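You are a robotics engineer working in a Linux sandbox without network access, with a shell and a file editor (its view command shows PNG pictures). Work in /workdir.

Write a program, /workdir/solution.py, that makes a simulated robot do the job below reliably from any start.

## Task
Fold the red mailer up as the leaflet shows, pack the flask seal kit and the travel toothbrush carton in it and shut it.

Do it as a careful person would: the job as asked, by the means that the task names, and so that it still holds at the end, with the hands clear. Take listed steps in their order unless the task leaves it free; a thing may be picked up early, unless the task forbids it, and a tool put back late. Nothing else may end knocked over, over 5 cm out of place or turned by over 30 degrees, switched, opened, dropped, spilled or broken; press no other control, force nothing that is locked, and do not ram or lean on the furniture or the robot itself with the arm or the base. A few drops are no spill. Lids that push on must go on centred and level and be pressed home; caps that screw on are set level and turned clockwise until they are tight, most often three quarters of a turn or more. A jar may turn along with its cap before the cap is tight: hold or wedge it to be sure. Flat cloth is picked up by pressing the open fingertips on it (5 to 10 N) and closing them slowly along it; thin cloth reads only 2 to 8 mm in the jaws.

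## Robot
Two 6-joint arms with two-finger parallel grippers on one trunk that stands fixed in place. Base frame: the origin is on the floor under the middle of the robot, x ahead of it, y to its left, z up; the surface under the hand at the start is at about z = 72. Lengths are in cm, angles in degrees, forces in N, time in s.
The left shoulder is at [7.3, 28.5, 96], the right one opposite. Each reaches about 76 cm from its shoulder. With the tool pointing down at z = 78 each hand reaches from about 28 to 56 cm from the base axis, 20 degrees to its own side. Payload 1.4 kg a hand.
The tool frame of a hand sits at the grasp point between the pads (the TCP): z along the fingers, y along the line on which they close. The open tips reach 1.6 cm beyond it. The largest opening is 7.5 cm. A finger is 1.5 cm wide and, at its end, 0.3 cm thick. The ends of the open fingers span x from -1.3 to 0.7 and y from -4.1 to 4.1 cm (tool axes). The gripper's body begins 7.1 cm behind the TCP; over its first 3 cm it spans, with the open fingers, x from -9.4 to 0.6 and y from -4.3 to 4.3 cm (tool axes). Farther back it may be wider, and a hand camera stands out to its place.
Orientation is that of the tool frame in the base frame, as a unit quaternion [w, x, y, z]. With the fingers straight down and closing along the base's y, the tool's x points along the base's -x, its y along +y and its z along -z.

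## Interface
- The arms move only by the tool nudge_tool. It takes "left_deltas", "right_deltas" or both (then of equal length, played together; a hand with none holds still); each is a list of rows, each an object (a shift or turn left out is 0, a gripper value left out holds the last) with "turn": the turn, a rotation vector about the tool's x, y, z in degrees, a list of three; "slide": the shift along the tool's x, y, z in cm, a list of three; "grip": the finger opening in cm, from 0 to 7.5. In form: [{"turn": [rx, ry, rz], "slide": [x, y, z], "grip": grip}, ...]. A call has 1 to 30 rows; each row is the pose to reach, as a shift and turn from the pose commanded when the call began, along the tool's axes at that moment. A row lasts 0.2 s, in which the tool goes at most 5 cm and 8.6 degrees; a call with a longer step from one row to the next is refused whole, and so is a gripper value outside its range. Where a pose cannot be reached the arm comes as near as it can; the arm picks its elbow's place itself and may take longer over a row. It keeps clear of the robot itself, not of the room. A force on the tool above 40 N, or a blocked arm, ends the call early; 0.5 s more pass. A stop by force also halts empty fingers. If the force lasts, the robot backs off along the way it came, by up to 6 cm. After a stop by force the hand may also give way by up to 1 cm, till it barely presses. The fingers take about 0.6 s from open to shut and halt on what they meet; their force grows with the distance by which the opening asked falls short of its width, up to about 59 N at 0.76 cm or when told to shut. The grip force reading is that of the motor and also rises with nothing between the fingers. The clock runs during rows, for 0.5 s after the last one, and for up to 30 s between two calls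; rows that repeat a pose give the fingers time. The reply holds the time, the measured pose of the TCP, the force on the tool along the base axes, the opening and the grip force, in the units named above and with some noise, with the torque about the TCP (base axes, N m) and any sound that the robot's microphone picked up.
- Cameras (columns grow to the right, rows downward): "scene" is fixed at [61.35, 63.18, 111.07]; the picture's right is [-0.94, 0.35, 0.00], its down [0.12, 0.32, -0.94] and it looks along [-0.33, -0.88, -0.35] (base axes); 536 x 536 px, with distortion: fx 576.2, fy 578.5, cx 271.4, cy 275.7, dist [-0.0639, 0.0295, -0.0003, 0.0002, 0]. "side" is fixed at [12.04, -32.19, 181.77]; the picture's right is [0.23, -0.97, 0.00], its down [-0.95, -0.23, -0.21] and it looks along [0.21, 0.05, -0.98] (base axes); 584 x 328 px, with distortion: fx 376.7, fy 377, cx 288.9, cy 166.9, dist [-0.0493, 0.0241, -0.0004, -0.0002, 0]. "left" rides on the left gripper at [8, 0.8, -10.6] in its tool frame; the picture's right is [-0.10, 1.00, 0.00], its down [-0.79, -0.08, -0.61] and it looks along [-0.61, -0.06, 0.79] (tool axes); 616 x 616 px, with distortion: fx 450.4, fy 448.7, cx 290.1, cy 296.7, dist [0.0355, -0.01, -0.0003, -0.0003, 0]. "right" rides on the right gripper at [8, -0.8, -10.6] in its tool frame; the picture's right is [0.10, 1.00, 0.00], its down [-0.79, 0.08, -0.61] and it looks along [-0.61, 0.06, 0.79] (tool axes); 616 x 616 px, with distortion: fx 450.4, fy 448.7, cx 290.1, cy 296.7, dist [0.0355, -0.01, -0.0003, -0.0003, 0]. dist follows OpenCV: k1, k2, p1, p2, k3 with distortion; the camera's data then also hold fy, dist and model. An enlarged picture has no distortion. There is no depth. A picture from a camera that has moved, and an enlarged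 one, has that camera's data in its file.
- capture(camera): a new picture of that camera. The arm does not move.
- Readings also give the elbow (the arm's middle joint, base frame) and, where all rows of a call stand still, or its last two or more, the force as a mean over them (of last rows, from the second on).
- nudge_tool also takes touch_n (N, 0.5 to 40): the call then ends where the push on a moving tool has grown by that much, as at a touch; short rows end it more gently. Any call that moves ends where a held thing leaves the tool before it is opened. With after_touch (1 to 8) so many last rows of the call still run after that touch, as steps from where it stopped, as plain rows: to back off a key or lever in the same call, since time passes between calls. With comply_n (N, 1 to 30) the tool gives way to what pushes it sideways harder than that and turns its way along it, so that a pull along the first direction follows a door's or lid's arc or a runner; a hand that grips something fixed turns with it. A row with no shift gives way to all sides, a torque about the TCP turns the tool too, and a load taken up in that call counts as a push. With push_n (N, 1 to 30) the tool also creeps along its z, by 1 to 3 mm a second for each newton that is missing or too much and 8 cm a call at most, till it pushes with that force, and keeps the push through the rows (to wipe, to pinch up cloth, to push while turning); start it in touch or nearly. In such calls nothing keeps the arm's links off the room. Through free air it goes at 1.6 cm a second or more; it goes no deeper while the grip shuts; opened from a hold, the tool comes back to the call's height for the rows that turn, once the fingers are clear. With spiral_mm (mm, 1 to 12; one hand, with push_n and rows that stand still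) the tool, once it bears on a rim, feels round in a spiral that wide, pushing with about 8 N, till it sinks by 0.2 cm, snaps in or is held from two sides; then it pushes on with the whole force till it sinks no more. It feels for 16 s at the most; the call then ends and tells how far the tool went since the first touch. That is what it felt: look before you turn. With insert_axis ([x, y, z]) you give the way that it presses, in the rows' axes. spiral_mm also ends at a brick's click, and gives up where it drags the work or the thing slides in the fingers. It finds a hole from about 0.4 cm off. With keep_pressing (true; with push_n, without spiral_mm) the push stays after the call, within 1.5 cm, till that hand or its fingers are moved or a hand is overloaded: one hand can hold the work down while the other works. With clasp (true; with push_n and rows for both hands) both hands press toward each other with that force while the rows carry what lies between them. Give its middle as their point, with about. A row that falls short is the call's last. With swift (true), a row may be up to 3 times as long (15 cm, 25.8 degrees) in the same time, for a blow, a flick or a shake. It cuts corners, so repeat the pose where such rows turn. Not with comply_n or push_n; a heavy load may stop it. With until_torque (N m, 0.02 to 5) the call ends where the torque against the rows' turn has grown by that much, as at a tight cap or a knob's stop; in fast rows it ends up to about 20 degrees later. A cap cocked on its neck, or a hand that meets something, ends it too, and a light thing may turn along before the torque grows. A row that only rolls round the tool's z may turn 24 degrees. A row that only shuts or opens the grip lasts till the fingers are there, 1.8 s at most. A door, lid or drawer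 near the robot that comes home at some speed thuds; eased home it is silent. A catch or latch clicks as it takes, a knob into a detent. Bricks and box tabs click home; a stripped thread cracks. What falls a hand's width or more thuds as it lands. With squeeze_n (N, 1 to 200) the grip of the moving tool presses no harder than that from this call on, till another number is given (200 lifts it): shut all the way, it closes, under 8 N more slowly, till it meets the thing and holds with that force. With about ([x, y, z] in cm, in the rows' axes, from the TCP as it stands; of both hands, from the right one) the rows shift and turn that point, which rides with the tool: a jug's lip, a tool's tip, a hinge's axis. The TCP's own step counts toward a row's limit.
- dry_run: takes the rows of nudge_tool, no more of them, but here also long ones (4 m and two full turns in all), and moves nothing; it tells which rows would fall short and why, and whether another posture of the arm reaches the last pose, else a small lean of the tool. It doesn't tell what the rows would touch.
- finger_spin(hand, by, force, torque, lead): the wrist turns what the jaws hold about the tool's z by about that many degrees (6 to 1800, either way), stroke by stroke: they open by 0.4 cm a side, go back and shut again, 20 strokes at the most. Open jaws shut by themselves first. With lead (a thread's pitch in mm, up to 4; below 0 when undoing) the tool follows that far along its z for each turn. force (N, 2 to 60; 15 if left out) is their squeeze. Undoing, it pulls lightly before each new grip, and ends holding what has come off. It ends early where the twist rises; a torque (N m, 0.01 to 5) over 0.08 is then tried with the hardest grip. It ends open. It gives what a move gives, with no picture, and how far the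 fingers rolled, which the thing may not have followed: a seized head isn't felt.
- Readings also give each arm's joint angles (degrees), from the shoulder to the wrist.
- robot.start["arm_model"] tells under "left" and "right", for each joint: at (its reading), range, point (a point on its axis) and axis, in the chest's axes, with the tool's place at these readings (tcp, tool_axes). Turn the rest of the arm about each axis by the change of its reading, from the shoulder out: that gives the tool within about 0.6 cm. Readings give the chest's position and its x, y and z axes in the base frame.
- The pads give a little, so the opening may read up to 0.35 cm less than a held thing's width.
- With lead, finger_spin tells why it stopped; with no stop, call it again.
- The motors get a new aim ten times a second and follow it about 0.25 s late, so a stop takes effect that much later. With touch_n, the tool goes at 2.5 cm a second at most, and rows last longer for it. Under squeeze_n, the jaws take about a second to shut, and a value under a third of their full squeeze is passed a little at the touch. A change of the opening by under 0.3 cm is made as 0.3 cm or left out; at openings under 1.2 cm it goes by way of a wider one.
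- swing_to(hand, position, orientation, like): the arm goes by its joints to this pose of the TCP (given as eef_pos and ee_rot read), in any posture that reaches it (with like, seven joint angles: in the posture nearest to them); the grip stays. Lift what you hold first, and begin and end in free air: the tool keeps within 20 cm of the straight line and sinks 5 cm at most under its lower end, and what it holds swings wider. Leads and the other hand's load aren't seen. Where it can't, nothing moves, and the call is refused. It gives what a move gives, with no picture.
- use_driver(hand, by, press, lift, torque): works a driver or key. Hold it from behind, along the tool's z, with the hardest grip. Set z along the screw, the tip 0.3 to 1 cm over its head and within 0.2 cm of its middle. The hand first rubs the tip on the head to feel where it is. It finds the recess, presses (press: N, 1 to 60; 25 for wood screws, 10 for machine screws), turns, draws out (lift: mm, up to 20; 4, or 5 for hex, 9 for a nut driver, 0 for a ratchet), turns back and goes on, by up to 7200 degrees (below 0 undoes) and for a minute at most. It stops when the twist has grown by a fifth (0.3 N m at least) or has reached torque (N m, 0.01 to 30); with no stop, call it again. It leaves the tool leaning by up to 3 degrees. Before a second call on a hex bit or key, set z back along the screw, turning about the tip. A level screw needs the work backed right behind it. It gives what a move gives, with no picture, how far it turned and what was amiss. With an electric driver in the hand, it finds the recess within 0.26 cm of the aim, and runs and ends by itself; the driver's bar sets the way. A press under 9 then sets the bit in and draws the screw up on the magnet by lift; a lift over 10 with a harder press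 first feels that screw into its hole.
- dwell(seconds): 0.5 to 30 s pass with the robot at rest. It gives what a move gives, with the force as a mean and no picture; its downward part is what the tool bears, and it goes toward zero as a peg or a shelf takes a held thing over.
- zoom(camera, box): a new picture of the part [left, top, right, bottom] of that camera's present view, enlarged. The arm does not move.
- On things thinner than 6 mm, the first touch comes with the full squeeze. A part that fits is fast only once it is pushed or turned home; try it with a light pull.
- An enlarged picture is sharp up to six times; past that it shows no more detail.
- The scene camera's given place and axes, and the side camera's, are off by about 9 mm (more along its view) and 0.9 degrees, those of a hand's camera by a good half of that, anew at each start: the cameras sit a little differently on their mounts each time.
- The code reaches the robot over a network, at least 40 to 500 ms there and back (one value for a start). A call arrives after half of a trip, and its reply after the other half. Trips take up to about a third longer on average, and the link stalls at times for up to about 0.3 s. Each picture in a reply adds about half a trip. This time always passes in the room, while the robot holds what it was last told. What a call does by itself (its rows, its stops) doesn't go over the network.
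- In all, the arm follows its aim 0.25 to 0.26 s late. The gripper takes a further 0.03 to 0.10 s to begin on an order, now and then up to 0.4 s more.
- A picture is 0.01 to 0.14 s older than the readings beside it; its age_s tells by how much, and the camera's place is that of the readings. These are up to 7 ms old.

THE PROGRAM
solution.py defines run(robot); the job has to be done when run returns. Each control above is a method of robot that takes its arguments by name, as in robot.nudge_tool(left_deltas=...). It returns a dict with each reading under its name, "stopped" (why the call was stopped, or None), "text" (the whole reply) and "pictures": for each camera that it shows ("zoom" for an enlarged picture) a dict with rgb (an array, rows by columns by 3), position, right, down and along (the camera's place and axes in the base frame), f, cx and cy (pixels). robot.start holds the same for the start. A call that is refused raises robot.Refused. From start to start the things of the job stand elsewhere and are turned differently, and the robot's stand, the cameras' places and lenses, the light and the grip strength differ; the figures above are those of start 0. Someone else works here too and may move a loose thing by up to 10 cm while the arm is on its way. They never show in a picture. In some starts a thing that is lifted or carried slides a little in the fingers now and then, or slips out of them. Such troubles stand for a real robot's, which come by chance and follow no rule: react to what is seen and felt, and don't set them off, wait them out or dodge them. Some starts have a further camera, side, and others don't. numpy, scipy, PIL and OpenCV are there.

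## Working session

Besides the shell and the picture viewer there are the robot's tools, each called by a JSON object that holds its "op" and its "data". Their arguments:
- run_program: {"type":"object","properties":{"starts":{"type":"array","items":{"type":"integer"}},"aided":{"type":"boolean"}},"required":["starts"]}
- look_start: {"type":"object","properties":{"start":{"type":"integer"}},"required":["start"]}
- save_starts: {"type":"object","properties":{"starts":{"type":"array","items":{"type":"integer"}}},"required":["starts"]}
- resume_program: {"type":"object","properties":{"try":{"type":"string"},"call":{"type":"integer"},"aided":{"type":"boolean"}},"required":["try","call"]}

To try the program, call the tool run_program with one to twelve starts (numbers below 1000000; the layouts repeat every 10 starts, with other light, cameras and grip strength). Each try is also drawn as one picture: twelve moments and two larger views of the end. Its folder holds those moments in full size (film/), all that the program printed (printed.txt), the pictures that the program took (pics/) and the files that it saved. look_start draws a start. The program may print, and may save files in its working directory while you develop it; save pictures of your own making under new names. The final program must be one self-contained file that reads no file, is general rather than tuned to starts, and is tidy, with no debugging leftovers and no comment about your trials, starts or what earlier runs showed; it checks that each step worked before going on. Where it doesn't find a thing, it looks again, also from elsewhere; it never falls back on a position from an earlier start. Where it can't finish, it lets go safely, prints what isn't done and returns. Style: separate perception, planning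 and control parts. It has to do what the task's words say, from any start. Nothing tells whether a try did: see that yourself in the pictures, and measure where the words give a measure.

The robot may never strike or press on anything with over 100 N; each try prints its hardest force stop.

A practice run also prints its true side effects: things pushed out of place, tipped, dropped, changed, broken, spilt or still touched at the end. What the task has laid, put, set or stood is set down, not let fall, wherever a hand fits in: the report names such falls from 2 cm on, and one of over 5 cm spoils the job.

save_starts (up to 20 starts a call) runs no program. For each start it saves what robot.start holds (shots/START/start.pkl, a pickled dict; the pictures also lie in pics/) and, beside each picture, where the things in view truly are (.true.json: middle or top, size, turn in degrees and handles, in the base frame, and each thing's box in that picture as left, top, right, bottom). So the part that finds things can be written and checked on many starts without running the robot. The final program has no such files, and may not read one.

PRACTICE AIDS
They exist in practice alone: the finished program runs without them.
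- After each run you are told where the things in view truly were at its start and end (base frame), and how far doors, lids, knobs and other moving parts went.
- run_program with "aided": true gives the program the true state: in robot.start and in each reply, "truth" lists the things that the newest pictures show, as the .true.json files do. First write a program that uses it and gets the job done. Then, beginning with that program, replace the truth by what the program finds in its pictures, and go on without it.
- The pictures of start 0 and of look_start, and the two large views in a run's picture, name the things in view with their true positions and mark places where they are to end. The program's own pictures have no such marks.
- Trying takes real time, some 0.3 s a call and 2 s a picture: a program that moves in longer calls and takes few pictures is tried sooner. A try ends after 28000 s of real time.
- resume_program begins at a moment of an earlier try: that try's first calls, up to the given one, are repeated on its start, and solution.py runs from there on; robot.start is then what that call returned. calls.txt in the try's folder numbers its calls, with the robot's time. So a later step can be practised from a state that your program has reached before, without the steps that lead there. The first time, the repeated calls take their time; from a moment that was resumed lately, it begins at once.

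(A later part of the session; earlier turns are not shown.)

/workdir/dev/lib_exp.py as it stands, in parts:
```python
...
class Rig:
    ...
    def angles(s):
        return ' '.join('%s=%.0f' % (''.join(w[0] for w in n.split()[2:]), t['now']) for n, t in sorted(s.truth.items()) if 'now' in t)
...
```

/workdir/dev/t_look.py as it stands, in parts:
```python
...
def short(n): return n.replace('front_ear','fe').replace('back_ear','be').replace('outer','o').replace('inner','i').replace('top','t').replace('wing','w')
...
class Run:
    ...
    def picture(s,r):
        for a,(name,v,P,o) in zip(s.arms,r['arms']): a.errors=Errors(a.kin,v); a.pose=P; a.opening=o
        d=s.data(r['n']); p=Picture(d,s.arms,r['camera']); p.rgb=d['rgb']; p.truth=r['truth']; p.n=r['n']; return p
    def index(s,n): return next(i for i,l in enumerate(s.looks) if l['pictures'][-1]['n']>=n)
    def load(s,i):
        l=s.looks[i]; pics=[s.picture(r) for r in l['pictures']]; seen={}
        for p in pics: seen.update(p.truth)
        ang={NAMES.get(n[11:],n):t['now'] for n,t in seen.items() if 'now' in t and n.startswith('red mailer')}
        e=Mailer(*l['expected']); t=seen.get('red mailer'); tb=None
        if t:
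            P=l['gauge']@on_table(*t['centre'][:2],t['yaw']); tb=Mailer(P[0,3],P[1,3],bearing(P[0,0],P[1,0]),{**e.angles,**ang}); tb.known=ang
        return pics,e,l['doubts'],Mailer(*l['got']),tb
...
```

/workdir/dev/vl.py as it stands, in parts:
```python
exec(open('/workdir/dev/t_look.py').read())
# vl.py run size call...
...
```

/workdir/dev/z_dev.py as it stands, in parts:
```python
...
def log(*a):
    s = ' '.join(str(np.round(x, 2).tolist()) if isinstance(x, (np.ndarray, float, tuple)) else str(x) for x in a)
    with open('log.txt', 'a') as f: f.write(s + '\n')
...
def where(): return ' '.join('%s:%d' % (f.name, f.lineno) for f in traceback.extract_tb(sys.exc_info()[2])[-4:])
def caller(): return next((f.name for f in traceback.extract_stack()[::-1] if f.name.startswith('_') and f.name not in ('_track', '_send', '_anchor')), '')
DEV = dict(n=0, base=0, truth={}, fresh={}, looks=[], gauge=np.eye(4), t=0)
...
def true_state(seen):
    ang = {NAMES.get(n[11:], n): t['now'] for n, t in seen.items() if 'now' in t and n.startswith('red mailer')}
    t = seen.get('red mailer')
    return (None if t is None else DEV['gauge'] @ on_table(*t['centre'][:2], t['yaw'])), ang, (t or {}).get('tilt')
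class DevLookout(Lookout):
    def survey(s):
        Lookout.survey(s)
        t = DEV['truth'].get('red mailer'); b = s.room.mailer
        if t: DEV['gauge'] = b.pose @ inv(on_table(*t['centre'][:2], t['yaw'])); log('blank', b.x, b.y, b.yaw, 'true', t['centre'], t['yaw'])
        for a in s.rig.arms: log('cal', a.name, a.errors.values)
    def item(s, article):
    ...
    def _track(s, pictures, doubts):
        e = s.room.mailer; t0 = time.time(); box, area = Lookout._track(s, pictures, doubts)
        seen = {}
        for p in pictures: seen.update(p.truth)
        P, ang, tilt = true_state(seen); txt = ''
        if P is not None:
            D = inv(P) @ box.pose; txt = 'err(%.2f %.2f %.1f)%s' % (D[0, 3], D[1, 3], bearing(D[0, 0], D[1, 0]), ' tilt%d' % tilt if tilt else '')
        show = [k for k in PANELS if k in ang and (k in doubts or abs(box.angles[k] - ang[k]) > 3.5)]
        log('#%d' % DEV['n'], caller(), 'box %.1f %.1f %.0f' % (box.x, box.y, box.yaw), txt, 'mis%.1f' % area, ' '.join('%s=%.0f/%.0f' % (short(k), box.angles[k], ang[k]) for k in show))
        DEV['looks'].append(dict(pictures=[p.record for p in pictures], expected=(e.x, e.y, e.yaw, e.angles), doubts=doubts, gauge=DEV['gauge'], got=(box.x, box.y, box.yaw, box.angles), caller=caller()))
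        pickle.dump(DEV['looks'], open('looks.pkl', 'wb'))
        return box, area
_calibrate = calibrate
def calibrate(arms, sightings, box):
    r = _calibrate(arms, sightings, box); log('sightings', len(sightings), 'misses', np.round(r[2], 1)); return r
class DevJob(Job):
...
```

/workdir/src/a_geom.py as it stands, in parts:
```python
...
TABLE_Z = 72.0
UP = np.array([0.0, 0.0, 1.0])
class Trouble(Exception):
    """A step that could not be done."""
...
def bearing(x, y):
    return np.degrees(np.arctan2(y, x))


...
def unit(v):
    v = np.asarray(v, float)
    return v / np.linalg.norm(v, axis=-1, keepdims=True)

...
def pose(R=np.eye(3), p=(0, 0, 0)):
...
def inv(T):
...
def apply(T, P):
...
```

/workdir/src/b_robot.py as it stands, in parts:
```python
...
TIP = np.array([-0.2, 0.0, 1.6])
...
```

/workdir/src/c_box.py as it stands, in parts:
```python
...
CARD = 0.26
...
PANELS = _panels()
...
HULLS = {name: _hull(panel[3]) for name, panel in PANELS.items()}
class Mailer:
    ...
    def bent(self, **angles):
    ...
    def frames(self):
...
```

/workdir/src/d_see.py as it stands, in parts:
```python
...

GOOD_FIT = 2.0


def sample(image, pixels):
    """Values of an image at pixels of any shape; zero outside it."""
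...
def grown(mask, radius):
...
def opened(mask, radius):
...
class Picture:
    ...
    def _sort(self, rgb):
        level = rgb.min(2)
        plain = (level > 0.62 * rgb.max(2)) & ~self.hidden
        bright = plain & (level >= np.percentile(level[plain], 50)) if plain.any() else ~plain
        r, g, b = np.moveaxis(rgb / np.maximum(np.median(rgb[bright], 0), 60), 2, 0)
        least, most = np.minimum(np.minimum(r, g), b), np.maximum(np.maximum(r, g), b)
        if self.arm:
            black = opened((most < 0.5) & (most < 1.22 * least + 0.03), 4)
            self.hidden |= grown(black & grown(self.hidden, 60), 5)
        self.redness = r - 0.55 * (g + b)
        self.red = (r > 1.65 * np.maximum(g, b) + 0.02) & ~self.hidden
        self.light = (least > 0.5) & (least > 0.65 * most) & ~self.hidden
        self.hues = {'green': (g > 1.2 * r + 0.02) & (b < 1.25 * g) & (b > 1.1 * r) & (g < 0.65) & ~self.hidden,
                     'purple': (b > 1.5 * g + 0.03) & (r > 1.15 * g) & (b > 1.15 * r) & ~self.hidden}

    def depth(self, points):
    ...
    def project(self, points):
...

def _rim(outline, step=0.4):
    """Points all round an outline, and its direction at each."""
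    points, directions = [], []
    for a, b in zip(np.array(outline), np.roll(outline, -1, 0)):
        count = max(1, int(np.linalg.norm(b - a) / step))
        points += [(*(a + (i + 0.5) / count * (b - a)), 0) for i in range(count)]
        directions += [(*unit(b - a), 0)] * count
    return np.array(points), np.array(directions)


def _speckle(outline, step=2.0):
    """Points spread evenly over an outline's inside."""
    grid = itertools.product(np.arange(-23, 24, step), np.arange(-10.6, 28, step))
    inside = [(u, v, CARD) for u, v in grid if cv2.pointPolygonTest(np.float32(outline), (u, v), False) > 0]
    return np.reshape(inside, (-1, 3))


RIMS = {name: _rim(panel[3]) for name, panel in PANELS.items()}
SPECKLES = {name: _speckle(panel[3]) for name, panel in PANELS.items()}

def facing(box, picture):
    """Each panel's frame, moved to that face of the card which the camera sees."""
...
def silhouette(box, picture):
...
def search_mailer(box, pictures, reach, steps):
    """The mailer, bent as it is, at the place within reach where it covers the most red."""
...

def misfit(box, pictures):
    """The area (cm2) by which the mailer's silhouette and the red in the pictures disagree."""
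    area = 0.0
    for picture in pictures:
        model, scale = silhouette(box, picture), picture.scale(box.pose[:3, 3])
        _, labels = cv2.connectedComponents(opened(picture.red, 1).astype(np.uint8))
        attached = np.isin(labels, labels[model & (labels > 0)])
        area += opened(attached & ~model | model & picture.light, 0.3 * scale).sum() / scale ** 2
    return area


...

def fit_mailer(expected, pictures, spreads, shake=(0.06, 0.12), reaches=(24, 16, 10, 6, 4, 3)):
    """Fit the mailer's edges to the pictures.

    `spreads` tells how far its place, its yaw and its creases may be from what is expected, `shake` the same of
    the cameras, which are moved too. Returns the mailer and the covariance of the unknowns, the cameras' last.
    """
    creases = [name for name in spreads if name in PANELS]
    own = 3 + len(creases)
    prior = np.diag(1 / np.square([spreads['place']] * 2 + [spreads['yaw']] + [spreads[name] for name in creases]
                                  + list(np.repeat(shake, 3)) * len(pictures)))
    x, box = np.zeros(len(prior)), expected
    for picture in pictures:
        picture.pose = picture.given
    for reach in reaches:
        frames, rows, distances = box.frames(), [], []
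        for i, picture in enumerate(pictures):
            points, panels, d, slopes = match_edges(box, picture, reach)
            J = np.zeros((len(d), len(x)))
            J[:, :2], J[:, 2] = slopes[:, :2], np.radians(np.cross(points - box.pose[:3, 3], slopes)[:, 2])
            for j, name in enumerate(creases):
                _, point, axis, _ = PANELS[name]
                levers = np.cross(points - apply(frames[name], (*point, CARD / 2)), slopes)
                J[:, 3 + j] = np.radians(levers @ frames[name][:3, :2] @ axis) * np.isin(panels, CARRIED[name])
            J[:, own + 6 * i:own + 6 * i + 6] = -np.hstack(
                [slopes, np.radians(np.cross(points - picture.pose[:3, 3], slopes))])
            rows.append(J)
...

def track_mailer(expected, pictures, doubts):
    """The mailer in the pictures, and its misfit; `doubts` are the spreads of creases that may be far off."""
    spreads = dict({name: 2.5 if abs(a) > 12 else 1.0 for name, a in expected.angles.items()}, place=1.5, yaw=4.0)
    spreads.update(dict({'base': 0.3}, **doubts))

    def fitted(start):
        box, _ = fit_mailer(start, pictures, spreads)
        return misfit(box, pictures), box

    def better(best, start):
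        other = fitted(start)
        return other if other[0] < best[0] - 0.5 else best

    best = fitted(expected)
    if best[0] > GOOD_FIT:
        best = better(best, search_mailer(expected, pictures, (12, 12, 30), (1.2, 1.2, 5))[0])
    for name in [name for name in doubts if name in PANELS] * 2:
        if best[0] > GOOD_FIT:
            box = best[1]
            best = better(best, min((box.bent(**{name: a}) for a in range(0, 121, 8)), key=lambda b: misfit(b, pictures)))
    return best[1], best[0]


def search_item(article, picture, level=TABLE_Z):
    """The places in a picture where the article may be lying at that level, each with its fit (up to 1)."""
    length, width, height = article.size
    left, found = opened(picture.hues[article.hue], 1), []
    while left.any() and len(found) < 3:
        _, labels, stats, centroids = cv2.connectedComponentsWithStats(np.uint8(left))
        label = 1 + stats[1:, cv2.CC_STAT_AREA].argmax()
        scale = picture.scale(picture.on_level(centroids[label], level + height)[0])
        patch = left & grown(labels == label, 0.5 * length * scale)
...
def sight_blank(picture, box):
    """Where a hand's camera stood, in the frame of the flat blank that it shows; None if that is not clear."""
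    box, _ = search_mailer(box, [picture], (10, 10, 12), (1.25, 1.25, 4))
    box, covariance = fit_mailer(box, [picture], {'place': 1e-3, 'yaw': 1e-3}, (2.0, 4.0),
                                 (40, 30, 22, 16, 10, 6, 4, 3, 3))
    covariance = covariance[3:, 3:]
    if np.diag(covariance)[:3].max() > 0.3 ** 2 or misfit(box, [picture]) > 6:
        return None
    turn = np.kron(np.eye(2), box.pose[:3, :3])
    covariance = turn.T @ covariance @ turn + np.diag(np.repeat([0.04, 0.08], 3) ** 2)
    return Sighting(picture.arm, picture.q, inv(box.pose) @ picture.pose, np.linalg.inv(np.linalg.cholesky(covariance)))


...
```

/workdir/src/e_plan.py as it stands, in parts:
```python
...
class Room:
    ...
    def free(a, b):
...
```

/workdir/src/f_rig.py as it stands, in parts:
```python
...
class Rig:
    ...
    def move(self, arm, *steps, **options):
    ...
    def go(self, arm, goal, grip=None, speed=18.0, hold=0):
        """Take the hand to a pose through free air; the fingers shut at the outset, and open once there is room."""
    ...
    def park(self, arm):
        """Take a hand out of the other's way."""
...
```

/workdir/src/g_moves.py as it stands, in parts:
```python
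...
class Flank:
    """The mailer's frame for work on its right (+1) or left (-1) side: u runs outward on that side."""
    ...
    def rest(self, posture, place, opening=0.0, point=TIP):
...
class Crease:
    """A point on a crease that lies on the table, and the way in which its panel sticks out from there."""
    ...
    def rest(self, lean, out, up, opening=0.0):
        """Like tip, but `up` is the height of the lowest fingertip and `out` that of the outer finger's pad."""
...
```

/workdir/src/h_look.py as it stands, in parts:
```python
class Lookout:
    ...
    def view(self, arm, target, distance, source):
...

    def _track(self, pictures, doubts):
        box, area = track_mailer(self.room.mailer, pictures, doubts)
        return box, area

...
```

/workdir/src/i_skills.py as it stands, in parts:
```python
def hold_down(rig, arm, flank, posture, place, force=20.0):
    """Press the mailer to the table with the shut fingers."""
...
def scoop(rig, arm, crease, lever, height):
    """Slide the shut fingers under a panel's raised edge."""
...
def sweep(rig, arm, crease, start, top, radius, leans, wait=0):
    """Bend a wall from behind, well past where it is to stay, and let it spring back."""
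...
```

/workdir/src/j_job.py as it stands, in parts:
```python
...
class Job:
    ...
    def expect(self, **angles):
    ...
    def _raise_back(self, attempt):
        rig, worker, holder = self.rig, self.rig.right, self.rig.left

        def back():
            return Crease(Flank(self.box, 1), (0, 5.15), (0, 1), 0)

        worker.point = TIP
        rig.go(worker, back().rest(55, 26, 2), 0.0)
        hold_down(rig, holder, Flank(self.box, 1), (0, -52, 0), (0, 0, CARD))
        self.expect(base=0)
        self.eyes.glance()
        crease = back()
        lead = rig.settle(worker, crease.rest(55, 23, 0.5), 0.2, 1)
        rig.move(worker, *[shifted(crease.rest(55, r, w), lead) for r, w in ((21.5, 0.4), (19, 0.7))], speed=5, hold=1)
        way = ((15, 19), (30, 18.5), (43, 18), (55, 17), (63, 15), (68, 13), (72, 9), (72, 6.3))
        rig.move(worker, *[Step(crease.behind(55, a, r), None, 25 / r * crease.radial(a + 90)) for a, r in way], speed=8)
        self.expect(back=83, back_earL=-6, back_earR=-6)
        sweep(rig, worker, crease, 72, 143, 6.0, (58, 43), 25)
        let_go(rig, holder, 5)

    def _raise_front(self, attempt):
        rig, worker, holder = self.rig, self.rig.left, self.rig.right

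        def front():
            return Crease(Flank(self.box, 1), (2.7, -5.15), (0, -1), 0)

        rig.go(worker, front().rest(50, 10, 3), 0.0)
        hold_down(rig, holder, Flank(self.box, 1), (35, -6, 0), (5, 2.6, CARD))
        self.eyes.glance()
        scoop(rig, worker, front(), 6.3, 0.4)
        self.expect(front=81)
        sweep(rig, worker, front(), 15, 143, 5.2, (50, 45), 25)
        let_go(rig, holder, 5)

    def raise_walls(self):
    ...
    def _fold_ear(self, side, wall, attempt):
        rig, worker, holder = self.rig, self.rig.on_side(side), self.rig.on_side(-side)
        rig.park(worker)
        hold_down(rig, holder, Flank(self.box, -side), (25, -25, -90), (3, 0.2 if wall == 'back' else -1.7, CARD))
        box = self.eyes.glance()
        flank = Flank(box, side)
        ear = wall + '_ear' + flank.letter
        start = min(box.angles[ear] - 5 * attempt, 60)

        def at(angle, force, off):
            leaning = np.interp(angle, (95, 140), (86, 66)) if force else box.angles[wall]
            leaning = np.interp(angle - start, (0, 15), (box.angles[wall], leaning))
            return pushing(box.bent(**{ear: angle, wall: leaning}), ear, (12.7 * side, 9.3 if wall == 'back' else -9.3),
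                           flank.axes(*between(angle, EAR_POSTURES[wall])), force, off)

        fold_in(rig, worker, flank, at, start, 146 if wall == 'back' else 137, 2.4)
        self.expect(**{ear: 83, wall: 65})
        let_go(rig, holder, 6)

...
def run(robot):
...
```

View /tmp/a.png

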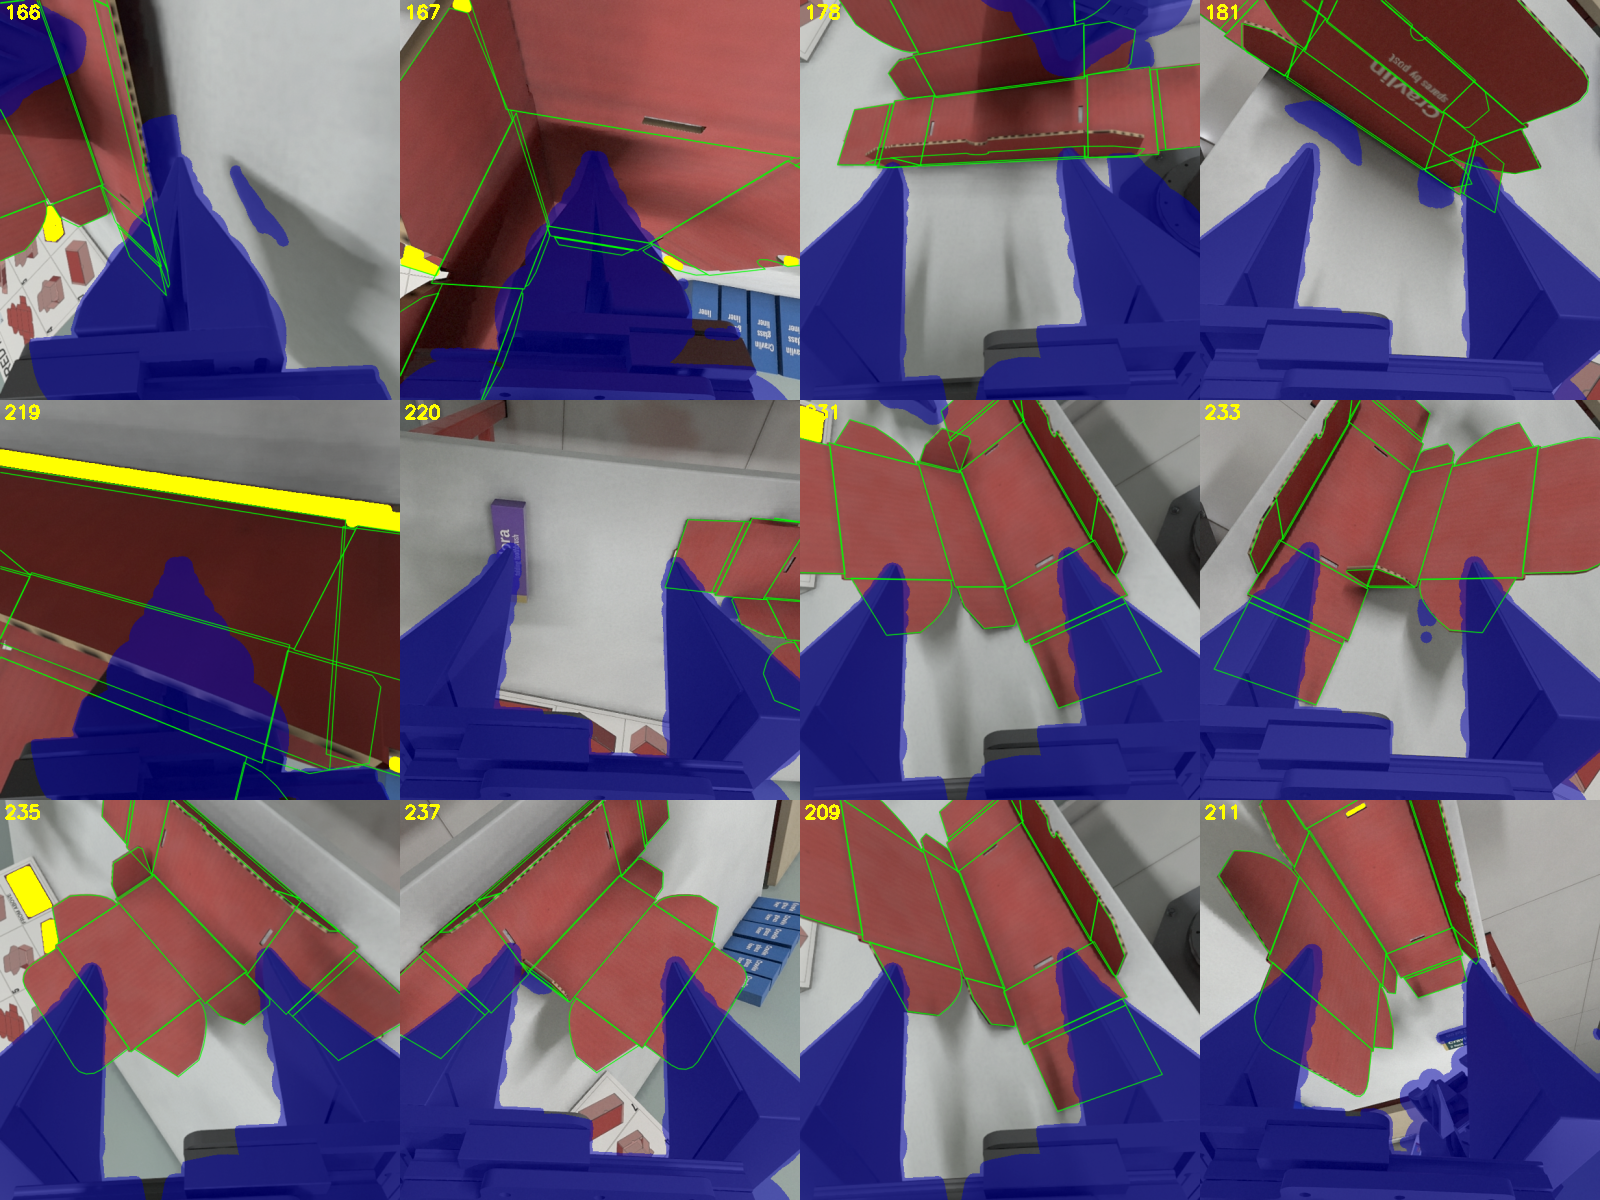

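```bash
cd /workdir; python3 - <<'EOF'
import re
s=open('src/d_see.py').read()
s=s.replace("GOOD_FIT = 2.0\n\n\n","")
s=s.replace("""        self.redness = r - 0.55 * (g + b)
""","""        self.redness, self.paleness = r - 0.55 * (g + b), (g + b + 0.05) / (2 * r + 0.1)
""")
a=s.index("def _rim("); b=s.index("def _speckle(")
s=s[:a]+'''def _rim(name, step=0.4):
    """Points all round a panel, the outward direction at each, and whether the card ends there."""
    outline, points, outward = np.array(PANELS[name][3]), [], []
    for a, b in zip(outline, np.roll(outline, -1, 0)):
        count = max(1, int(np.linalg.norm(b - a) / step))
        points += [(*(a + (i + 0.5) / count * (b - a)), 0) for i in range(count)]
        outward += [np.cross(unit((*(b - a), 0)), UP) * np.sign(cv2.contourArea(np.float32(outline), True))] * count
    cut = [all(cv2.pointPolygonTest(np.float32(panel[3]), tuple((p + 0.1 * n)[:2]), False) < 0
               for panel in PANELS.values()) for p, n in zip(points, outward)]
    return np.array(points), np.array(outward), np.array(cut)


'''+s[b:]
s=s.replace("RIMS = {name: _rim(panel[3]) for name, panel in PANELS.items()}\n","""RIMS = {name: _rim(name) for name in PANELS}
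RIM_PANELS = np.concatenate([[name] * len(RIMS[name][0]) for name in PANELS])
RIM_IS_CUT = np.concatenate([RIMS[name][2] for name in PANELS])
""")
a=s.index("def misfit("); b=s.index("def fit_mailer(")
s=s[:a]+'''def misfit(box, picture):
    """The areas (cm2) where the mailer should show and does not, and where red shows close beside it."""
    model, scale = silhouette(box, picture), picture.scale(box.pose[:3, 3])
    _, labels = cv2.connectedComponents(np.uint8(picture.solid_red))
    stray = np.isin(labels, labels[model & (labels > 0)]) & ~model & grown(model, 3 * scale)
    return [opened(wrong, 0.3 * scale).sum() / scale ** 2 for wrong in (model & picture.light, stray)]


def in_view(box, points, eye):
    """Which points of the card no other panel covers."""
    seen = np.ones(len(points), bool)
    for name, F in box.frames().items():
        P, E = apply(inv(F), points) - CARD / 2 * UP, apply(inv(F), eye) - CARD / 2 * UP
        through = P + (P[:, 2] / (P[:, 2] - E[2] + 1e-9))[:, None] * (E - P)
        normals, offsets = HULLS[name]
        seen &= ~((P[:, 2] * np.sign(E[2]) < -0.05) & ((through[:, :2] @ normals.T - offsets).max(1) < 0.2))
    return seen


Edges = namedtuple('Edges', 'points panels distances slopes')


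def _probe(picture, frames, lift):
    """The panels' rims, their outward directions, their pixels, and the normals to them in the picture."""
    points = np.concatenate([apply(F, RIMS[name][0] + lift * UP) for name, F in frames.items()])
    outward = np.concatenate([RIMS[name][1] @ F[:3, :3].T for name, F in frames.items()])
    along = np.concatenate([np.cross(RIMS[name][1], UP) @ F[:3, :3].T for name, F in frames.items()])
    pixels = picture.project(points)
    return points, outward, pixels, unit(picture.project(points + 0.05 * along) - pixels + 1e-9)[:, ::-1] * (1, -1)


def _nearest_peaks(picture, points, pixels, normals, keep, reach, response):
    """Search across the kept points for the nearest peak of a response; NaN where there is none."""
    around = pixels[:, None] + np.array([-4, 0, 4])[:, None] * normals[:, None]
    keep = keep & (picture.depth(points) > 8) & (sample(~picture.hidden, around) > 0.99).all(1)
    points, pixels, normals = points[keep], pixels[keep], normals[keep]
    offsets = np.arange(-reach - 1, reach + 2)

    def read(image, across, along=0):
        return sample(image, pixels[:, None] + (offsets + across)[:, None] * normals[:, None]
                      + along * normals[:, None, ::-1] * (1, -1))

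    strength, valid = response(read)
    before, peak, after = strength[:, :-2], strength[:, 1:-1], strength[:, 2:]
    good = (peak >= before) & (peak > after) & valid[:, 1:-1]
    places = offsets[1:-1] + 0.5 * (before - after) / np.minimum(before - 2 * peak + after, -1e-9)
    nearest = np.where(good, np.abs(places), np.inf).argmin(1)
    distances = np.where(good, places, np.nan)[np.arange(len(points)), nearest]
    slopes = [((picture.project(points + 0.01 * e) - pixels) * normals).sum(1) / 0.01 for e in np.eye(3)]
    return Edges(points, RIM_PANELS[keep], distances, np.transpose(slopes))


def match_edges(box, picture, reach):
    """Points of the mailer's edges, how many pixels from each the edge shows, and how that changes as they move.

    Against the room an edge shows where red ends; against the mailer itself, as the pale line of its cut face.
    """
    def red_ends(read):
        drop = read(picture.redness, -1) - read(picture.redness, 1)
        return drop, ((drop > 0.035) & (read(picture.red, -3) > 0.5) & (read(picture.red, 3) < 0.5)
                      & (read(picture.hidden, 3) < 0.01))

    def pale_line(read):
        middle, left, right = (np.mean([read(picture.paleness, across, along) for along in (-3, -1, 1, 3)], 0)
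                               for across in (0, -4, 4))
        return middle, (middle > np.maximum(left, right) + 0.05) & (np.maximum(left, right) < 0.66)

    model, scale, eye = silhouette(box, picture), picture.scale(box.pose[:3, 3]), picture.pose[:3, 3]
    points, _, pixels, normals = _probe(picture, facing(box, picture), 0)
    beside = np.array([2.0, 0.45 * scale + 2])[:, None, None]
    ahead, behind = (sample(model, pixels + s * beside * normals) > 0.5 for s in (1, -1))
    normals[ahead[0]] *= -1
    bounding = ahead[0] & ~behind.any(0) | behind[0] & ~ahead.any(0)
    outer = _nearest_peaks(picture, points, pixels, normals, bounding, reach, red_ends)
    points, outward, pixels, normals = _probe(picture, box.frames(), CARD / 2)
    showing = (RIM_IS_CUT & ahead.all(0) & behind.all(0) & ((unit(eye - points) * outward).sum(1) > 0.45)
               & (points[:, 2] > TABLE_Z + 1) & in_view(box, points, eye))
    inner = _nearest_peaks(picture, points, pixels, normals, showing, reach, pale_line)
    return Edges(*map(np.concatenate, zip(outer, inner)))


Verdict = namedtuple('Verdict', 'cost sound')


def judge(box, pictures):
    """How badly the mailer explains the pictures, and whether it does so well enough."""
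    bare, stray = np.sum([misfit(box, picture) for picture in pictures], 0)
    matched = np.concatenate([np.abs(match_edges(box, picture, 3).distances) < 2.5 for picture in pictures])
    return Verdict(bare + stray + 0.1 * (~matched).sum() - 0.2 * matched.sum(),
                   bare < 6 and matched.sum() > 0.6 * len(matched) + 15)


'''+s[b:]
s=s.replace("""        self.light = (least > 0.5)""","""        self.solid_red = opened(self.red, 1)
        self.light = (least > 0.5)""")
s=s.replace("""            points, panels, d, slopes = match_edges(box, picture, reach)
""","""            edges = match_edges(box, picture, reach)
            points, panels, d, slopes = (column[np.isfinite(edges.distances)] for column in edges)
""")
a=s.index("def track_mailer("); b=s.index("def search_item(")
s=s[:a]+'''def track_mailer(expected, pictures, doubts):
    """The mailer in the pictures, and the verdict on it; `doubts` are the spreads of creases that may be far off."""
    spreads = dict({name: 2.5 if abs(a) > 12 else 1.0 for name, a in expected.angles.items()}, place=1.5, yaw=4.0)
    spreads.update(dict({'base': 0.3}, **doubts))

    def better(best, start):
        box, _ = fit_mailer(start, pictures, spreads, reaches=(24, 16, 10, 6, 4, 3) if best is None else (10, 6, 4, 3))
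        verdict = judge(box, pictures)
        return (box, verdict) if best is None or verdict.cost < best[1].cost - 1.5 else best

    best = better(None, expected)
    if not best[1].sound:
        best = better(best, search_mailer(expected, pictures, (12, 12, 30), (1.0, 1.0, 4))[0])
    for name in [name for name in doubts if name in PANELS and doubts[name] > 7] * 2:
        box = best[0]
        other = min((box.bent(**{name: a}) for a in range(0, 121, 6)), key=lambda other: judge(other, pictures).cost)
        if abs(other.angles[name] - box.angles[name]) > 5:
            best = better(best, other)
    return best


'''+s[b:]
s=s.replace("misfit(box, [picture]) > 6:","not judge(box, [picture]).sound:")
open('src/d_see.py','w').write(s)
EOF
cat > dev/rl.py <<'EOF'
exec(open('/workdir/dev/t_look.py').read())
# re-run the looks of runs: rl.py run[:call,call] ...
for arg in sys.argv[1:]:
    n,_,calls=arg.partition(':'); r=Run(int(n))
    for i in ([r.index(int(c)) for c in calls.split(',')] if calls else range(len(r.looks))):
        pics,e,d,got,tb=r.load(i); t0=time.time(); box,v=track_mailer(e,pics,d); dt=time.time()-t0
        m=np.concatenate([np.abs(match_edges(box,p,3).distances)<2.5 for p in pics]); mf=np.sum([misfit(box,p) for p in pics],0)
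        D=inv(tb.pose)@box.pose if tb else np.eye(4)
        print(n,pics[-1].n,r.looks[i]['caller'][:11],'err(%.2f %.2f %.1f)'%(D[0,3],D[1,3],bearing(D[0,0],D[1,0])),'ok' if v.sound else 'BAD','%d/%d'%(m.sum(),len(m)),'bare%.0f stray%.0f'%tuple(mf),'%.1fs'%dt,' '.join('%s=%.0f/%.0f'%(short(k),box.angles[k],tb.known[k]) for k in PANELS if tb and k in tb.known and (k in d or abs(box.angles[k]-tb.known[k])>3.5)))
EOF
python3 dev/rl.py 62
```

```text
62 89 _run_code err(-0.01 -0.02 -0.1) ok 463/464 bare0 stray0 0.2s 
62 103 _run_code err(0.03 -0.04 0.6) ok 444/450 bare0 stray0 0.2s 
62 115 _run_code err(-0.05 -0.05 0.6) ok 403/409 bare0 stray0 0.2s 
62 140 _run_code err(-0.03 -0.10 0.5) ok 340/352 bare0 stray0 4.8s front=24/24 back=9/9
62 146 _raise_back err(0.04 -0.47 -0.8) ok 178/191 bare0 stray0 0.1s 
62 159 _run_code err(-0.03 -0.08 0.5) ok 308/319 bare0 stray0 1.7s back=80/80 beR=-3/-1 beL=-2/-1
62 167 _raise_fron err(0.47 0.62 4.3) BAD 98/127 bare8 stray5 0.7s 
62 181 _run_code err(0.13 0.08 0.6) ok 389/397 bare0 stray0 2.1s front=81/81 feR=-1/-1 feL=-0/-1
62 197 _run_code err(-0.02 0.00 0.3) ok 425/464 bare1 stray0 0.2s 
62 211 _run_code err(0.03 -0.04 1.0) ok 402/429 bare2 stray0 0.2s 
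62 220 _fold_ear err(0.31 -0.02 0.4) BAD 53/67 bare0 stray22 0.6s 
62 233 _run_code err(0.06 -0.02 0.8) ok 432/445 bare0 stray9 3.5s back=60/61 beR=81/81
62 237 _run_code err(0.07 -0.04 0.9) ok 564/596 bare0 stray13 3.0s beR=79/81
```

```bash
cd /workdir; python3 - <<'EOF'
s=open('src/h_look.py').read()
a=s.index("    def _track(")
s=s[:a]+'''    def follow(self, pictures, doubts):
        """Bring the mailer up to date, if the pictures make sense of it."""
        box, verdict = track_mailer(self.room.mailer, pictures, doubts)
        if verdict.sound:
            self.room.mailer = box
        return verdict.sound

    def _mailer_view(self, arm, back=0.15, aside=0.6):
        return self.view(arm, apply(self.room.mailer.pose, (0, 2, 2)), 37, (-back, arm.side * aside, 0.8))

    def mailer(self, **doubts):
        """Look at the mailer with both hands, which must be free."""
        for source in ((0.15, 0.6), (0.55, 0.45)):
            if self.follow([self._mailer_view(arm, *source) for arm in self.rig.arms], doubts):
                return self.room.mailer
        raise Trouble('the mailer does not look as it should')

    def held_mailer(self, arm, **doubts):
        """Look at the mailer with one hand while the other holds it."""
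        if not self.follow([self._mailer_view(arm)], doubts):
            raise Trouble('the mailer has not stayed under the hand that holds it')
        return self.room.mailer

    def glance(self, **doubts):
        """Follow the mailer from where the hands are."""
        self.follow([self.rig.picture(arm.name) for arm in self.rig.arms], doubts)
        return self.room.mailer
'''
open('src/h_look.py','w').write(s)
s=open('src/j_job.py').read()
s=s.replace("""
        def back():
            return Crease(Flank(self.box, 1), (0, 5.15), (0, 1), 0)

        worker.point = TIP
        rig.go(worker, back().rest(55, 26, 2), 0.0)
        hold_down(rig, holder, Flank(self.box, 1), (0, -52, 0), (0, 0, CARD))
        self.expect(base=0)
        self.eyes.glance()
        crease = back()
""","""        hold_down(rig, holder, Flank(self.box, 1), (0, -52, 0), (0, 0, CARD))
        self.expect(base=0)
        crease, worker.point = Crease(Flank(self.eyes.held_mailer(worker, back=4), 1), (0, 5.15), (0, 1), 0), TIP
        rig.go(worker, crease.rest(55, 26, 2), 0.0)
""")
s=s.replace("""
        def front():
            return Crease(Flank(self.box, 1), (2.7, -5.15), (0, -1), 0)

        rig.go(worker, front().rest(50, 10, 3), 0.0)
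        hold_down(rig, holder, Flank(self.box, 1), (35, -6, 0), (5, 2.6, CARD))
        self.eyes.glance()
        scoop(rig, worker, front(), 6.3, 0.4)
        self.expect(front=81)
        sweep(rig, worker, front(), 15, 143, 5.2, (50, 45), 25)
""","""        hold_down(rig, holder, Flank(self.box, 1), (35, -6, 0), (5, 2.6, CARD))
        crease = Crease(Flank(self.eyes.held_mailer(worker), 1), (2.7, -5.15), (0, -1), 0)
        scoop(rig, worker, crease, 6.3, 0.4)
        self.expect(front=81)
        sweep(rig, worker, crease, 15, 143, 5.2, (50, 45), 25)
""")
s=s.replace("""        rig.park(worker)
        hold_down(rig, holder, Flank(self.box, -side), (25, -25, -90), (3, 0.2 if wall == 'back' else -1.7, CARD))
        box = self.eyes.glance()
""","""        hold_down(rig, holder, Flank(self.box, -side), (25, -25, -90), (3, 0.2 if wall == 'back' else -1.7, CARD))
        box = self.eyes.held_mailer(worker)
""")
open('src/j_job.py','w').write(s)
s=open('dev/z_dev.py').read()
a=s.index("    def _track(s"); b=s.index("_calibrate = calibrate")
s=s[:a]+'''_track_mailer = track_mailer
def track_mailer(e, pictures, doubts):
    box, v = _track_mailer(e, pictures, doubts)
    seen = {}
    for p in pictures: seen.update(p.truth)
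    P, ang, tilt = true_state(seen); txt = ''
    if P is not None:
        D = inv(P) @ box.pose; txt = 'err(%.1f %.1f %.0f)%s' % (D[0, 3], D[1, 3], bearing(D[0, 0], D[1, 0]), ' tilt%d' % tilt if tilt else '')
    show = [k for k in PANELS if k in ang and (k in doubts or abs(box.angles[k] - ang[k]) > 3.5)]
    log('#%d' % DEV['n'], caller(), 'box %.1f %.1f %.0f' % (box.x, box.y, box.yaw), txt, '' if v.sound else 'BAD', ' '.join('%s=%.0f/%.0f' % (short(k), box.angles[k], ang[k]) for k in show))
    DEV['looks'].append(dict(pictures=[p.record for p in pictures], expected=(e.x, e.y, e.yaw, e.angles), doubts=doubts, gauge=DEV['gauge'], got=(box.x, box.y, box.yaw, box.angles), caller=caller()))
    pickle.dump(DEV['looks'], open('looks.pkl', 'wb'))
    return box, v
'''+s[b:]
s=s.replace("('_track', '_send', '_anchor')","('_track_mailer', '_send', '_anchor', '_run_code', '_run_module_as_main', '_mailer_view')")
s=s.replace("for a in s.rig.arms: log('cal', a.name, a.errors.values)","pass")
s=s.replace("log('sightings', len(sightings), 'misses', np.round(r[2], 1))","log('sightings', len(sightings), 'worst', np.sort(np.round(r[2], 1))[-3:])")
open('dev/z_dev.py','w').write(s)
EOF
grep -n "GOOD_FIT" src/* dev/z_dev.py; dev/mk
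```

```text
(no output)
```

{"op": "run_program", "data": {"starts": [4,0,9], "aided": true}}

```text
start 4: the program ran to its end; ended at 870 s after 324 calls; force stops 0; side effects: none; picture: runs/063_start4/film.png
truly, at the start (base frame, cm): red mailer middle [45.6, 6.1, 72.1], turned -102.0 degrees; flask seal kit middle [56.2, 40.2, 72.9], turned -168.0 degrees; red mailer inside top [46.0, 6.0, 72.3], turned -102.0 degrees; travel toothbrush carton middle [52.6, -21.5, 72.9], turned -156.0 degrees; red mailer right inner wall middle [41.3, -13.3, 72.1], turned to -0.0 degrees (shut 90.0, open 0.0); red mailer right wall top middle [42.0, -10.0, 72.1], turned to -0.0 degrees (shut 90.0, open 0.0); red mailer left inner wall middle [49.9, 25.5, 72.1], turned to -0.0 degrees (shut 90.0, open 0.0)
truly, at the end (base frame, cm): red mailer middle [39.8, -1.8, 77.2], turned -88.0 degrees; flask seal kit middle [41.3, 42.1, 72.9], turned -179.0 degrees; red mailer inside top [40.0, -1.8, 76.8], turned -88.0 degrees; travel toothbrush carton middle [41.8, -41.4, 72.9], turned 180.0 degrees; red mailer right front ear middle [42.6, -11.5, 81.2], turned to 80.9 degrees (shut 90.0, open 0.0); red mailer left front ear middle [42.0, 7.9, 81.2], turned to 87.6 degrees (shut 90.0, open 0.0); red mailer right outer wall middle [40.2, -14.8, 77.2], turned to 0.9 degrees (shut 90.0, open 0.0); red mailer right wall top middle [40.4, -18.2, 77.2], turned to 1.0 degrees (shut 90.0, open 0.0); red mailer right inner wall middle [40.7, -21.6, 77.3], turned to 1.1 degrees (shut 90.0, open 0.0); red mailer front wall middle [41.6, -1.7, 83.3], turned to 81.6 degrees (shut 90.0, open 0.0); red mailer left outer wall middle [41.9, 10.1, 77.7], turned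 to 52.5 degrees (shut 90.0, open 0.0); red mailer left wall top middle [44.6, 12.1, 78.3], turned to 35.1 degrees (shut 90.0, open 0.0); red mailer left inner wall middle [46.1, 9.3, 78.6], turned to 70.5 degrees (shut 90.0, open 0.0); red mailer right back ear middle [44.2, -11.5, 74.4], turned to 80.4 degrees (shut 90.0, open 0.0); red mailer left back ear middle [43.6, 8.1, 74.4], turned to 84.0 degrees (shut 90.0, open 0.0); red mailer back wall middle [44.0, -1.6, 72.2], turned to 77.7 degrees (shut 90.0, open 0.0)
truly, parts that move: red mailer right inner wall turns from 90 (shut) to 0 (open) degrees: -0 at the start, -0 to 1.1 on the way, 1.1 at the end; red mailer right wall top turns from 90 (shut) to 0 (open) degrees: -0 at the start, -0 to 1 on the way, 1 at the end; red mailer left inner wall turns from 90 (shut) to 0 (open) degrees: -0 at the start, -0 to 119.4 on the way, 70.5 at the end; red mailer right outer wall turns from 90 (shut) to 0 (open) degrees: -0 at the start, -1.2 to 2.9 on the way, 0.9 at the end; red mailer right front ear turns from 90 (shut) to 0 (open) degrees: -0 at the start, -4.8 to 138.4 on the way, 80.9 at the end; red mailer right back ear turns from 90 (shut) to 0 (open) degrees: 0 at the start, -5.9 to 136.7 on the way, 80.4 at the end; red mailer right lid wing turns from 90 (shut) to 0 (open) degrees: 0 at the start, -4.4 to 14.3 on the way, 1 at the end; red mailer left front ear turns from 90 (shut) to 0 (open) degrees: -0 at the start, -4.8 to 157.3 on the way, 87.6 at the end

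start 0: the program ran to its end; ended at 465 s after 170 calls; force stops 0; side effects: none; picture: runs/063_start0/film.png
truly, at the start (base frame, cm): red mailer middle [34.9, -13.3, 72.1], turned -64.0 degrees; flask seal kit middle [46.3, 14.6, 72.9], turned 47.0 degrees; red mailer inside top [35.3, -13.2, 72.3], turned -64.0 degrees; travel toothbrush carton middle [29.6, -39.0, 72.9], turned 44.0 degrees; red mailer left wall top middle [27.6, 1.4, 72.1], turned to -0.0 degrees (shut 90.0, open 0.0); red mailer left inner wall middle [26.1, 4.5, 72.1], turned to -0.0 degrees (shut 90.0, open 0.0); red mailer left outer wall middle [29.2, -1.7, 72.1], turned to -0.0 degrees (shut 90.0, open 0.0); red mailer right front ear middle [32.8, -27.5, 72.1], turned to -0.0 degrees (shut 90.0, open 0.0); red mailer left back ear middle [37.0, 0.8, 72.1], turned to 0.0 degrees (shut 90.0, open 0.0); red mailer left front ear middle [22.4, -6.4, 72.1], turned to -0.0 degrees (shut 90.0, open 0.0); red mailer right outer wall middle [40.7, -25.0, 72.1], turned to -0.0 degrees (shut 90.0, open 0.0); red mailer right wall top middle [42.2, -28.1, 72.1], turned to -0.0 degrees (shut 90.0, open 0.0); red mailer right inner wall middle [43.7, -31.2, 72.1], turned to -0.0 degrees (shut 90.0, open 0.0); red mailer front wall middle [27.5, -17.0, 72.1], turned to 0.0 degrees (shut 90.0, open 0.0); red mailer left lid wing middle [44.8, 3.8, 72.1], turned to 0.0 degrees (shut 90.0, open 0.0); red mailer right back ear middle [47.4, -20.3, 72.1], turned to 0.0 degrees (shut 90.0, open 0.0)
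truly, at the end (base frame, cm): red mailer middle [44.3, 7.9, 72.1], turned -178.0 degrees; flask seal kit middle [42.9, 41.4, 72.9], turned 0.0 degrees; red mailer inside top [44.3, 7.5, 72.3], turned -178.0 degrees; travel toothbrush carton middle [42.1, -45.4, 72.9], turned -1.0 degrees; red mailer tuck flap middle [44.6, -0.2, 91.0], turned to 1.0 degrees (shut 90.0, open 0.0); red mailer right lid wing middle [33.6, 0.5, 83.3], turned to 0.1 degrees (shut 90.0, open 0.0); red mailer lid middle [44.6, 0.9, 83.3], turned to 1.4 degrees (shut 90.0, open 0.0); red mailer right back ear middle [32.8, 1.7, 75.1], turned to -1.1 degrees (shut 90.0, open 0.0); red mailer back wall middle [44.5, 2.2, 75.3], turned to 79.8 degrees (shut 90.0, open 0.0); red mailer right front ear middle [32.2, 15.4, 73.3], turned to 0.2 degrees (shut 90.0, open 0.0); red mailer left lid wing middle [55.6, 1.3, 83.3], turned to 0.1 degrees (shut 90.0, open 0.0); red mailer front wall middle [44.0, 15.9, 73.3], turned to 22.3 degrees (shut 90.0, open 0.0); red mailer right outer wall middle [31.3, 7.4, 72.1], turned to -0.0 degrees (shut 90.0, open 0.0); red mailer right wall top middle [27.8, 7.3, 72.2], turned to 0.1 degrees (shut 90.0, open 0.0); red mailer left front ear middle [55.7, 16.3, 73.3], turned to 0.0 degrees (shut 90.0, open 0.0); red mailer right inner wall middle [24.4, 7.2, 72.2], turned to 0.0 degrees (shut 90.0, open 0.0)
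truly, parts that move: red mailer left wall top turns from 90 (shut) to 0 (open) degrees: -0 at the start, -0 to -0 on the way, 0 at the end; red mailer left inner wall turns from 90 (shut) to 0 (open) degrees: -0 at the start, -0 to -0 on the way, 0 at the end; red mailer left outer wall turns from 90 (shut) to 0 (open) degrees: -0 at the start, -0 to 0.9 on the way, -0 at the end; red mailer right front ear turns from 90 (shut) to 0 (open) degrees: -0 at the start, -0 to 0.2 on the way, 0.2 at the end; red mailer left back ear turns from 90 (shut) to 0 (open) degrees: 0 at the start, -5.1 to 1 on the way, -1.1 at the end; red mailer left front ear turns from 90 (shut) to 0 (open) degrees: -0 at the start, -0 to -0 on the way, 0 at the end; red mailer right outer wall turns from 90 (shut) to 0 (open) degrees: -0 at the start, -0 to 0.9 on the way, -0 at the end; red mailer right wall top turns from 90 (shut) to 0 (open) degrees: -0 at the start, -0 to 0.1 on the way, 0.1 at the end

start 9: the program ran to its end; ended at 491 s after 170 calls; force stops 0; side effects: none; picture: runs/063_start9/film.png
truly, at the start (base frame, cm): red mailer middle [48.8, 11.6, 72.1], turned -146.0 degrees; flask seal kit middle [43.0, 41.6, 72.9], turned -86.0 degrees; red mailer inside top [49.1, 11.2, 72.3], turned -146.0 degrees; travel toothbrush carton middle [32.1, -31.7, 72.9], turned 136.0 degrees; red mailer front wall middle [44.2, 18.4, 72.1], turned to 0.0 degrees (shut 90.0, open 0.0); red mailer right front ear middle [34.5, 11.6, 72.1], turned to -0.0 degrees (shut 90.0, open 0.0); red mailer left front ear middle [53.9, 24.9, 72.1], turned to -0.0 degrees (shut 90.0, open 0.0); red mailer right outer wall middle [38.1, 4.2, 72.1], turned to -0.0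 degrees (shut 90.0, open 0.0); red mailer right wall top middle [35.2, 2.2, 72.1], turned to -0.0 degrees (shut 90.0, open 0.0); red mailer right inner wall middle [32.4, 0.3, 72.1], turned to -0.0 degrees (shut 90.0, open 0.0); red mailer left outer wall middle [59.6, 18.9, 72.1], turned to -0.0 degrees (shut 90.0, open 0.0); red mailer back wall middle [53.5, 4.7, 72.1], turned to -0.0 degrees (shut 90.0, open 0.0); red mailer right back ear middle [43.8, -1.8, 72.1], turned to 0.0 degrees (shut 90.0, open 0.0); red mailer left wall top middle [62.4, 20.9, 72.1], turned to -0.0 degrees (shut 90.0, open 0.0); red mailer right lid wing middle [49.1, -8.2, 72.1], turned to 0.0 degrees (shut 90.0, open 0.0); red mailer left inner wall middle [65.2, 22.8, 72.1], turned to -0.0 degrees (shut 90.0, open 0.0)
truly, at the end (base frame, cm): red mailer middle [48.8, 11.6, 72.1], turned -146.0 degrees; flask seal kit middle [43.0, 41.6, 72.9], turned -86.0 degrees; red mailer inside top [49.1, 11.2, 72.3], turned -146.0 degrees; travel toothbrush carton middle [32.1, -31.7, 72.9], turned 136.0 degrees; red mailer right outer wall middle [38.1, 4.2, 72.1], turned to -0.0 degrees (shut 90.0, open 0.0); red mailer right wall top middle [35.2, 2.2, 72.1], turned to -0.0 degrees (shut 90.0, open 0.0); red mailer right back ear middle [43.8, -1.8, 72.1], turned to 0.0 degrees (shut 90.0, open 0.0); red mailer right inner wall middle [32.4, 0.3, 72.1], turned to -0.0 degrees (shut 90.0, open 0.0); red mailer right front ear middle [34.5, 11.6, 72.1], turned to -0.0 degrees (shut 90.0, open 0.0); red mailer back wall middle [53.5, 4.7, 72.1], turned to -0.0 degrees (shut 90.0, open 0.0); red mailer front wall middle [44.2, 18.4, 72.1], turned to 0.0 degrees (shut 90.0, open 0.0); red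 mailer right lid wing middle [49.1, -8.2, 72.1], turned to 0.0 degrees (shut 90.0, open 0.0); red mailer lid middle [58.1, -2.0, 72.1], turned to -0.0 degrees (shut 90.0, open 0.0); red mailer left back ear middle [63.2, 11.5, 72.1], turned to 0.0 degrees (shut 90.0, open 0.0); red mailer left outer wall middle [59.6, 18.9, 72.1], turned to -0.0 degrees (shut 90.0, open 0.0); red mailer left front ear middle [53.9, 24.9, 72.1], turned to -0.0 degrees (shut 90.0, open 0.0)
truly, parts that move: red mailer front wall turns from 90 (shut) to 0 (open) degrees: 0 at the start, 0 to 0 on the way, 0 at the end; red mailer right front ear turns from 90 (shut) to 0 (open) degrees: -0 at the start, -0 to -0 on the way, -0 at the end; red mailer left front ear turns from 90 (shut) to 0 (open) degrees: -0 at the start, -0 to -0 on the way, -0 at the end; red mailer right outer wall turns from 90 (shut) to 0 (open) degrees: -0 at the start, -0 to -0 on the way, -0 at the end; red mailer right wall top turns from 90 (shut) to 0 (open) degrees: -0 at the start, -0 to -0 on the way, -0 at the end; red mailer right inner wall turns from 90 (shut) to 0 (open) degrees: -0 at the start, -0 to -0 on the way, -0 at the end; red mailer left outer wall turns from 90 (shut) to 0 (open) degrees: -0 at the start, -0 to -0 on the way, -0 at the end; red mailer back wall turns from 90 (shut) to 0 (open) degrees: -0 at the start, -0 to -0 on the way, -0 at the end
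```

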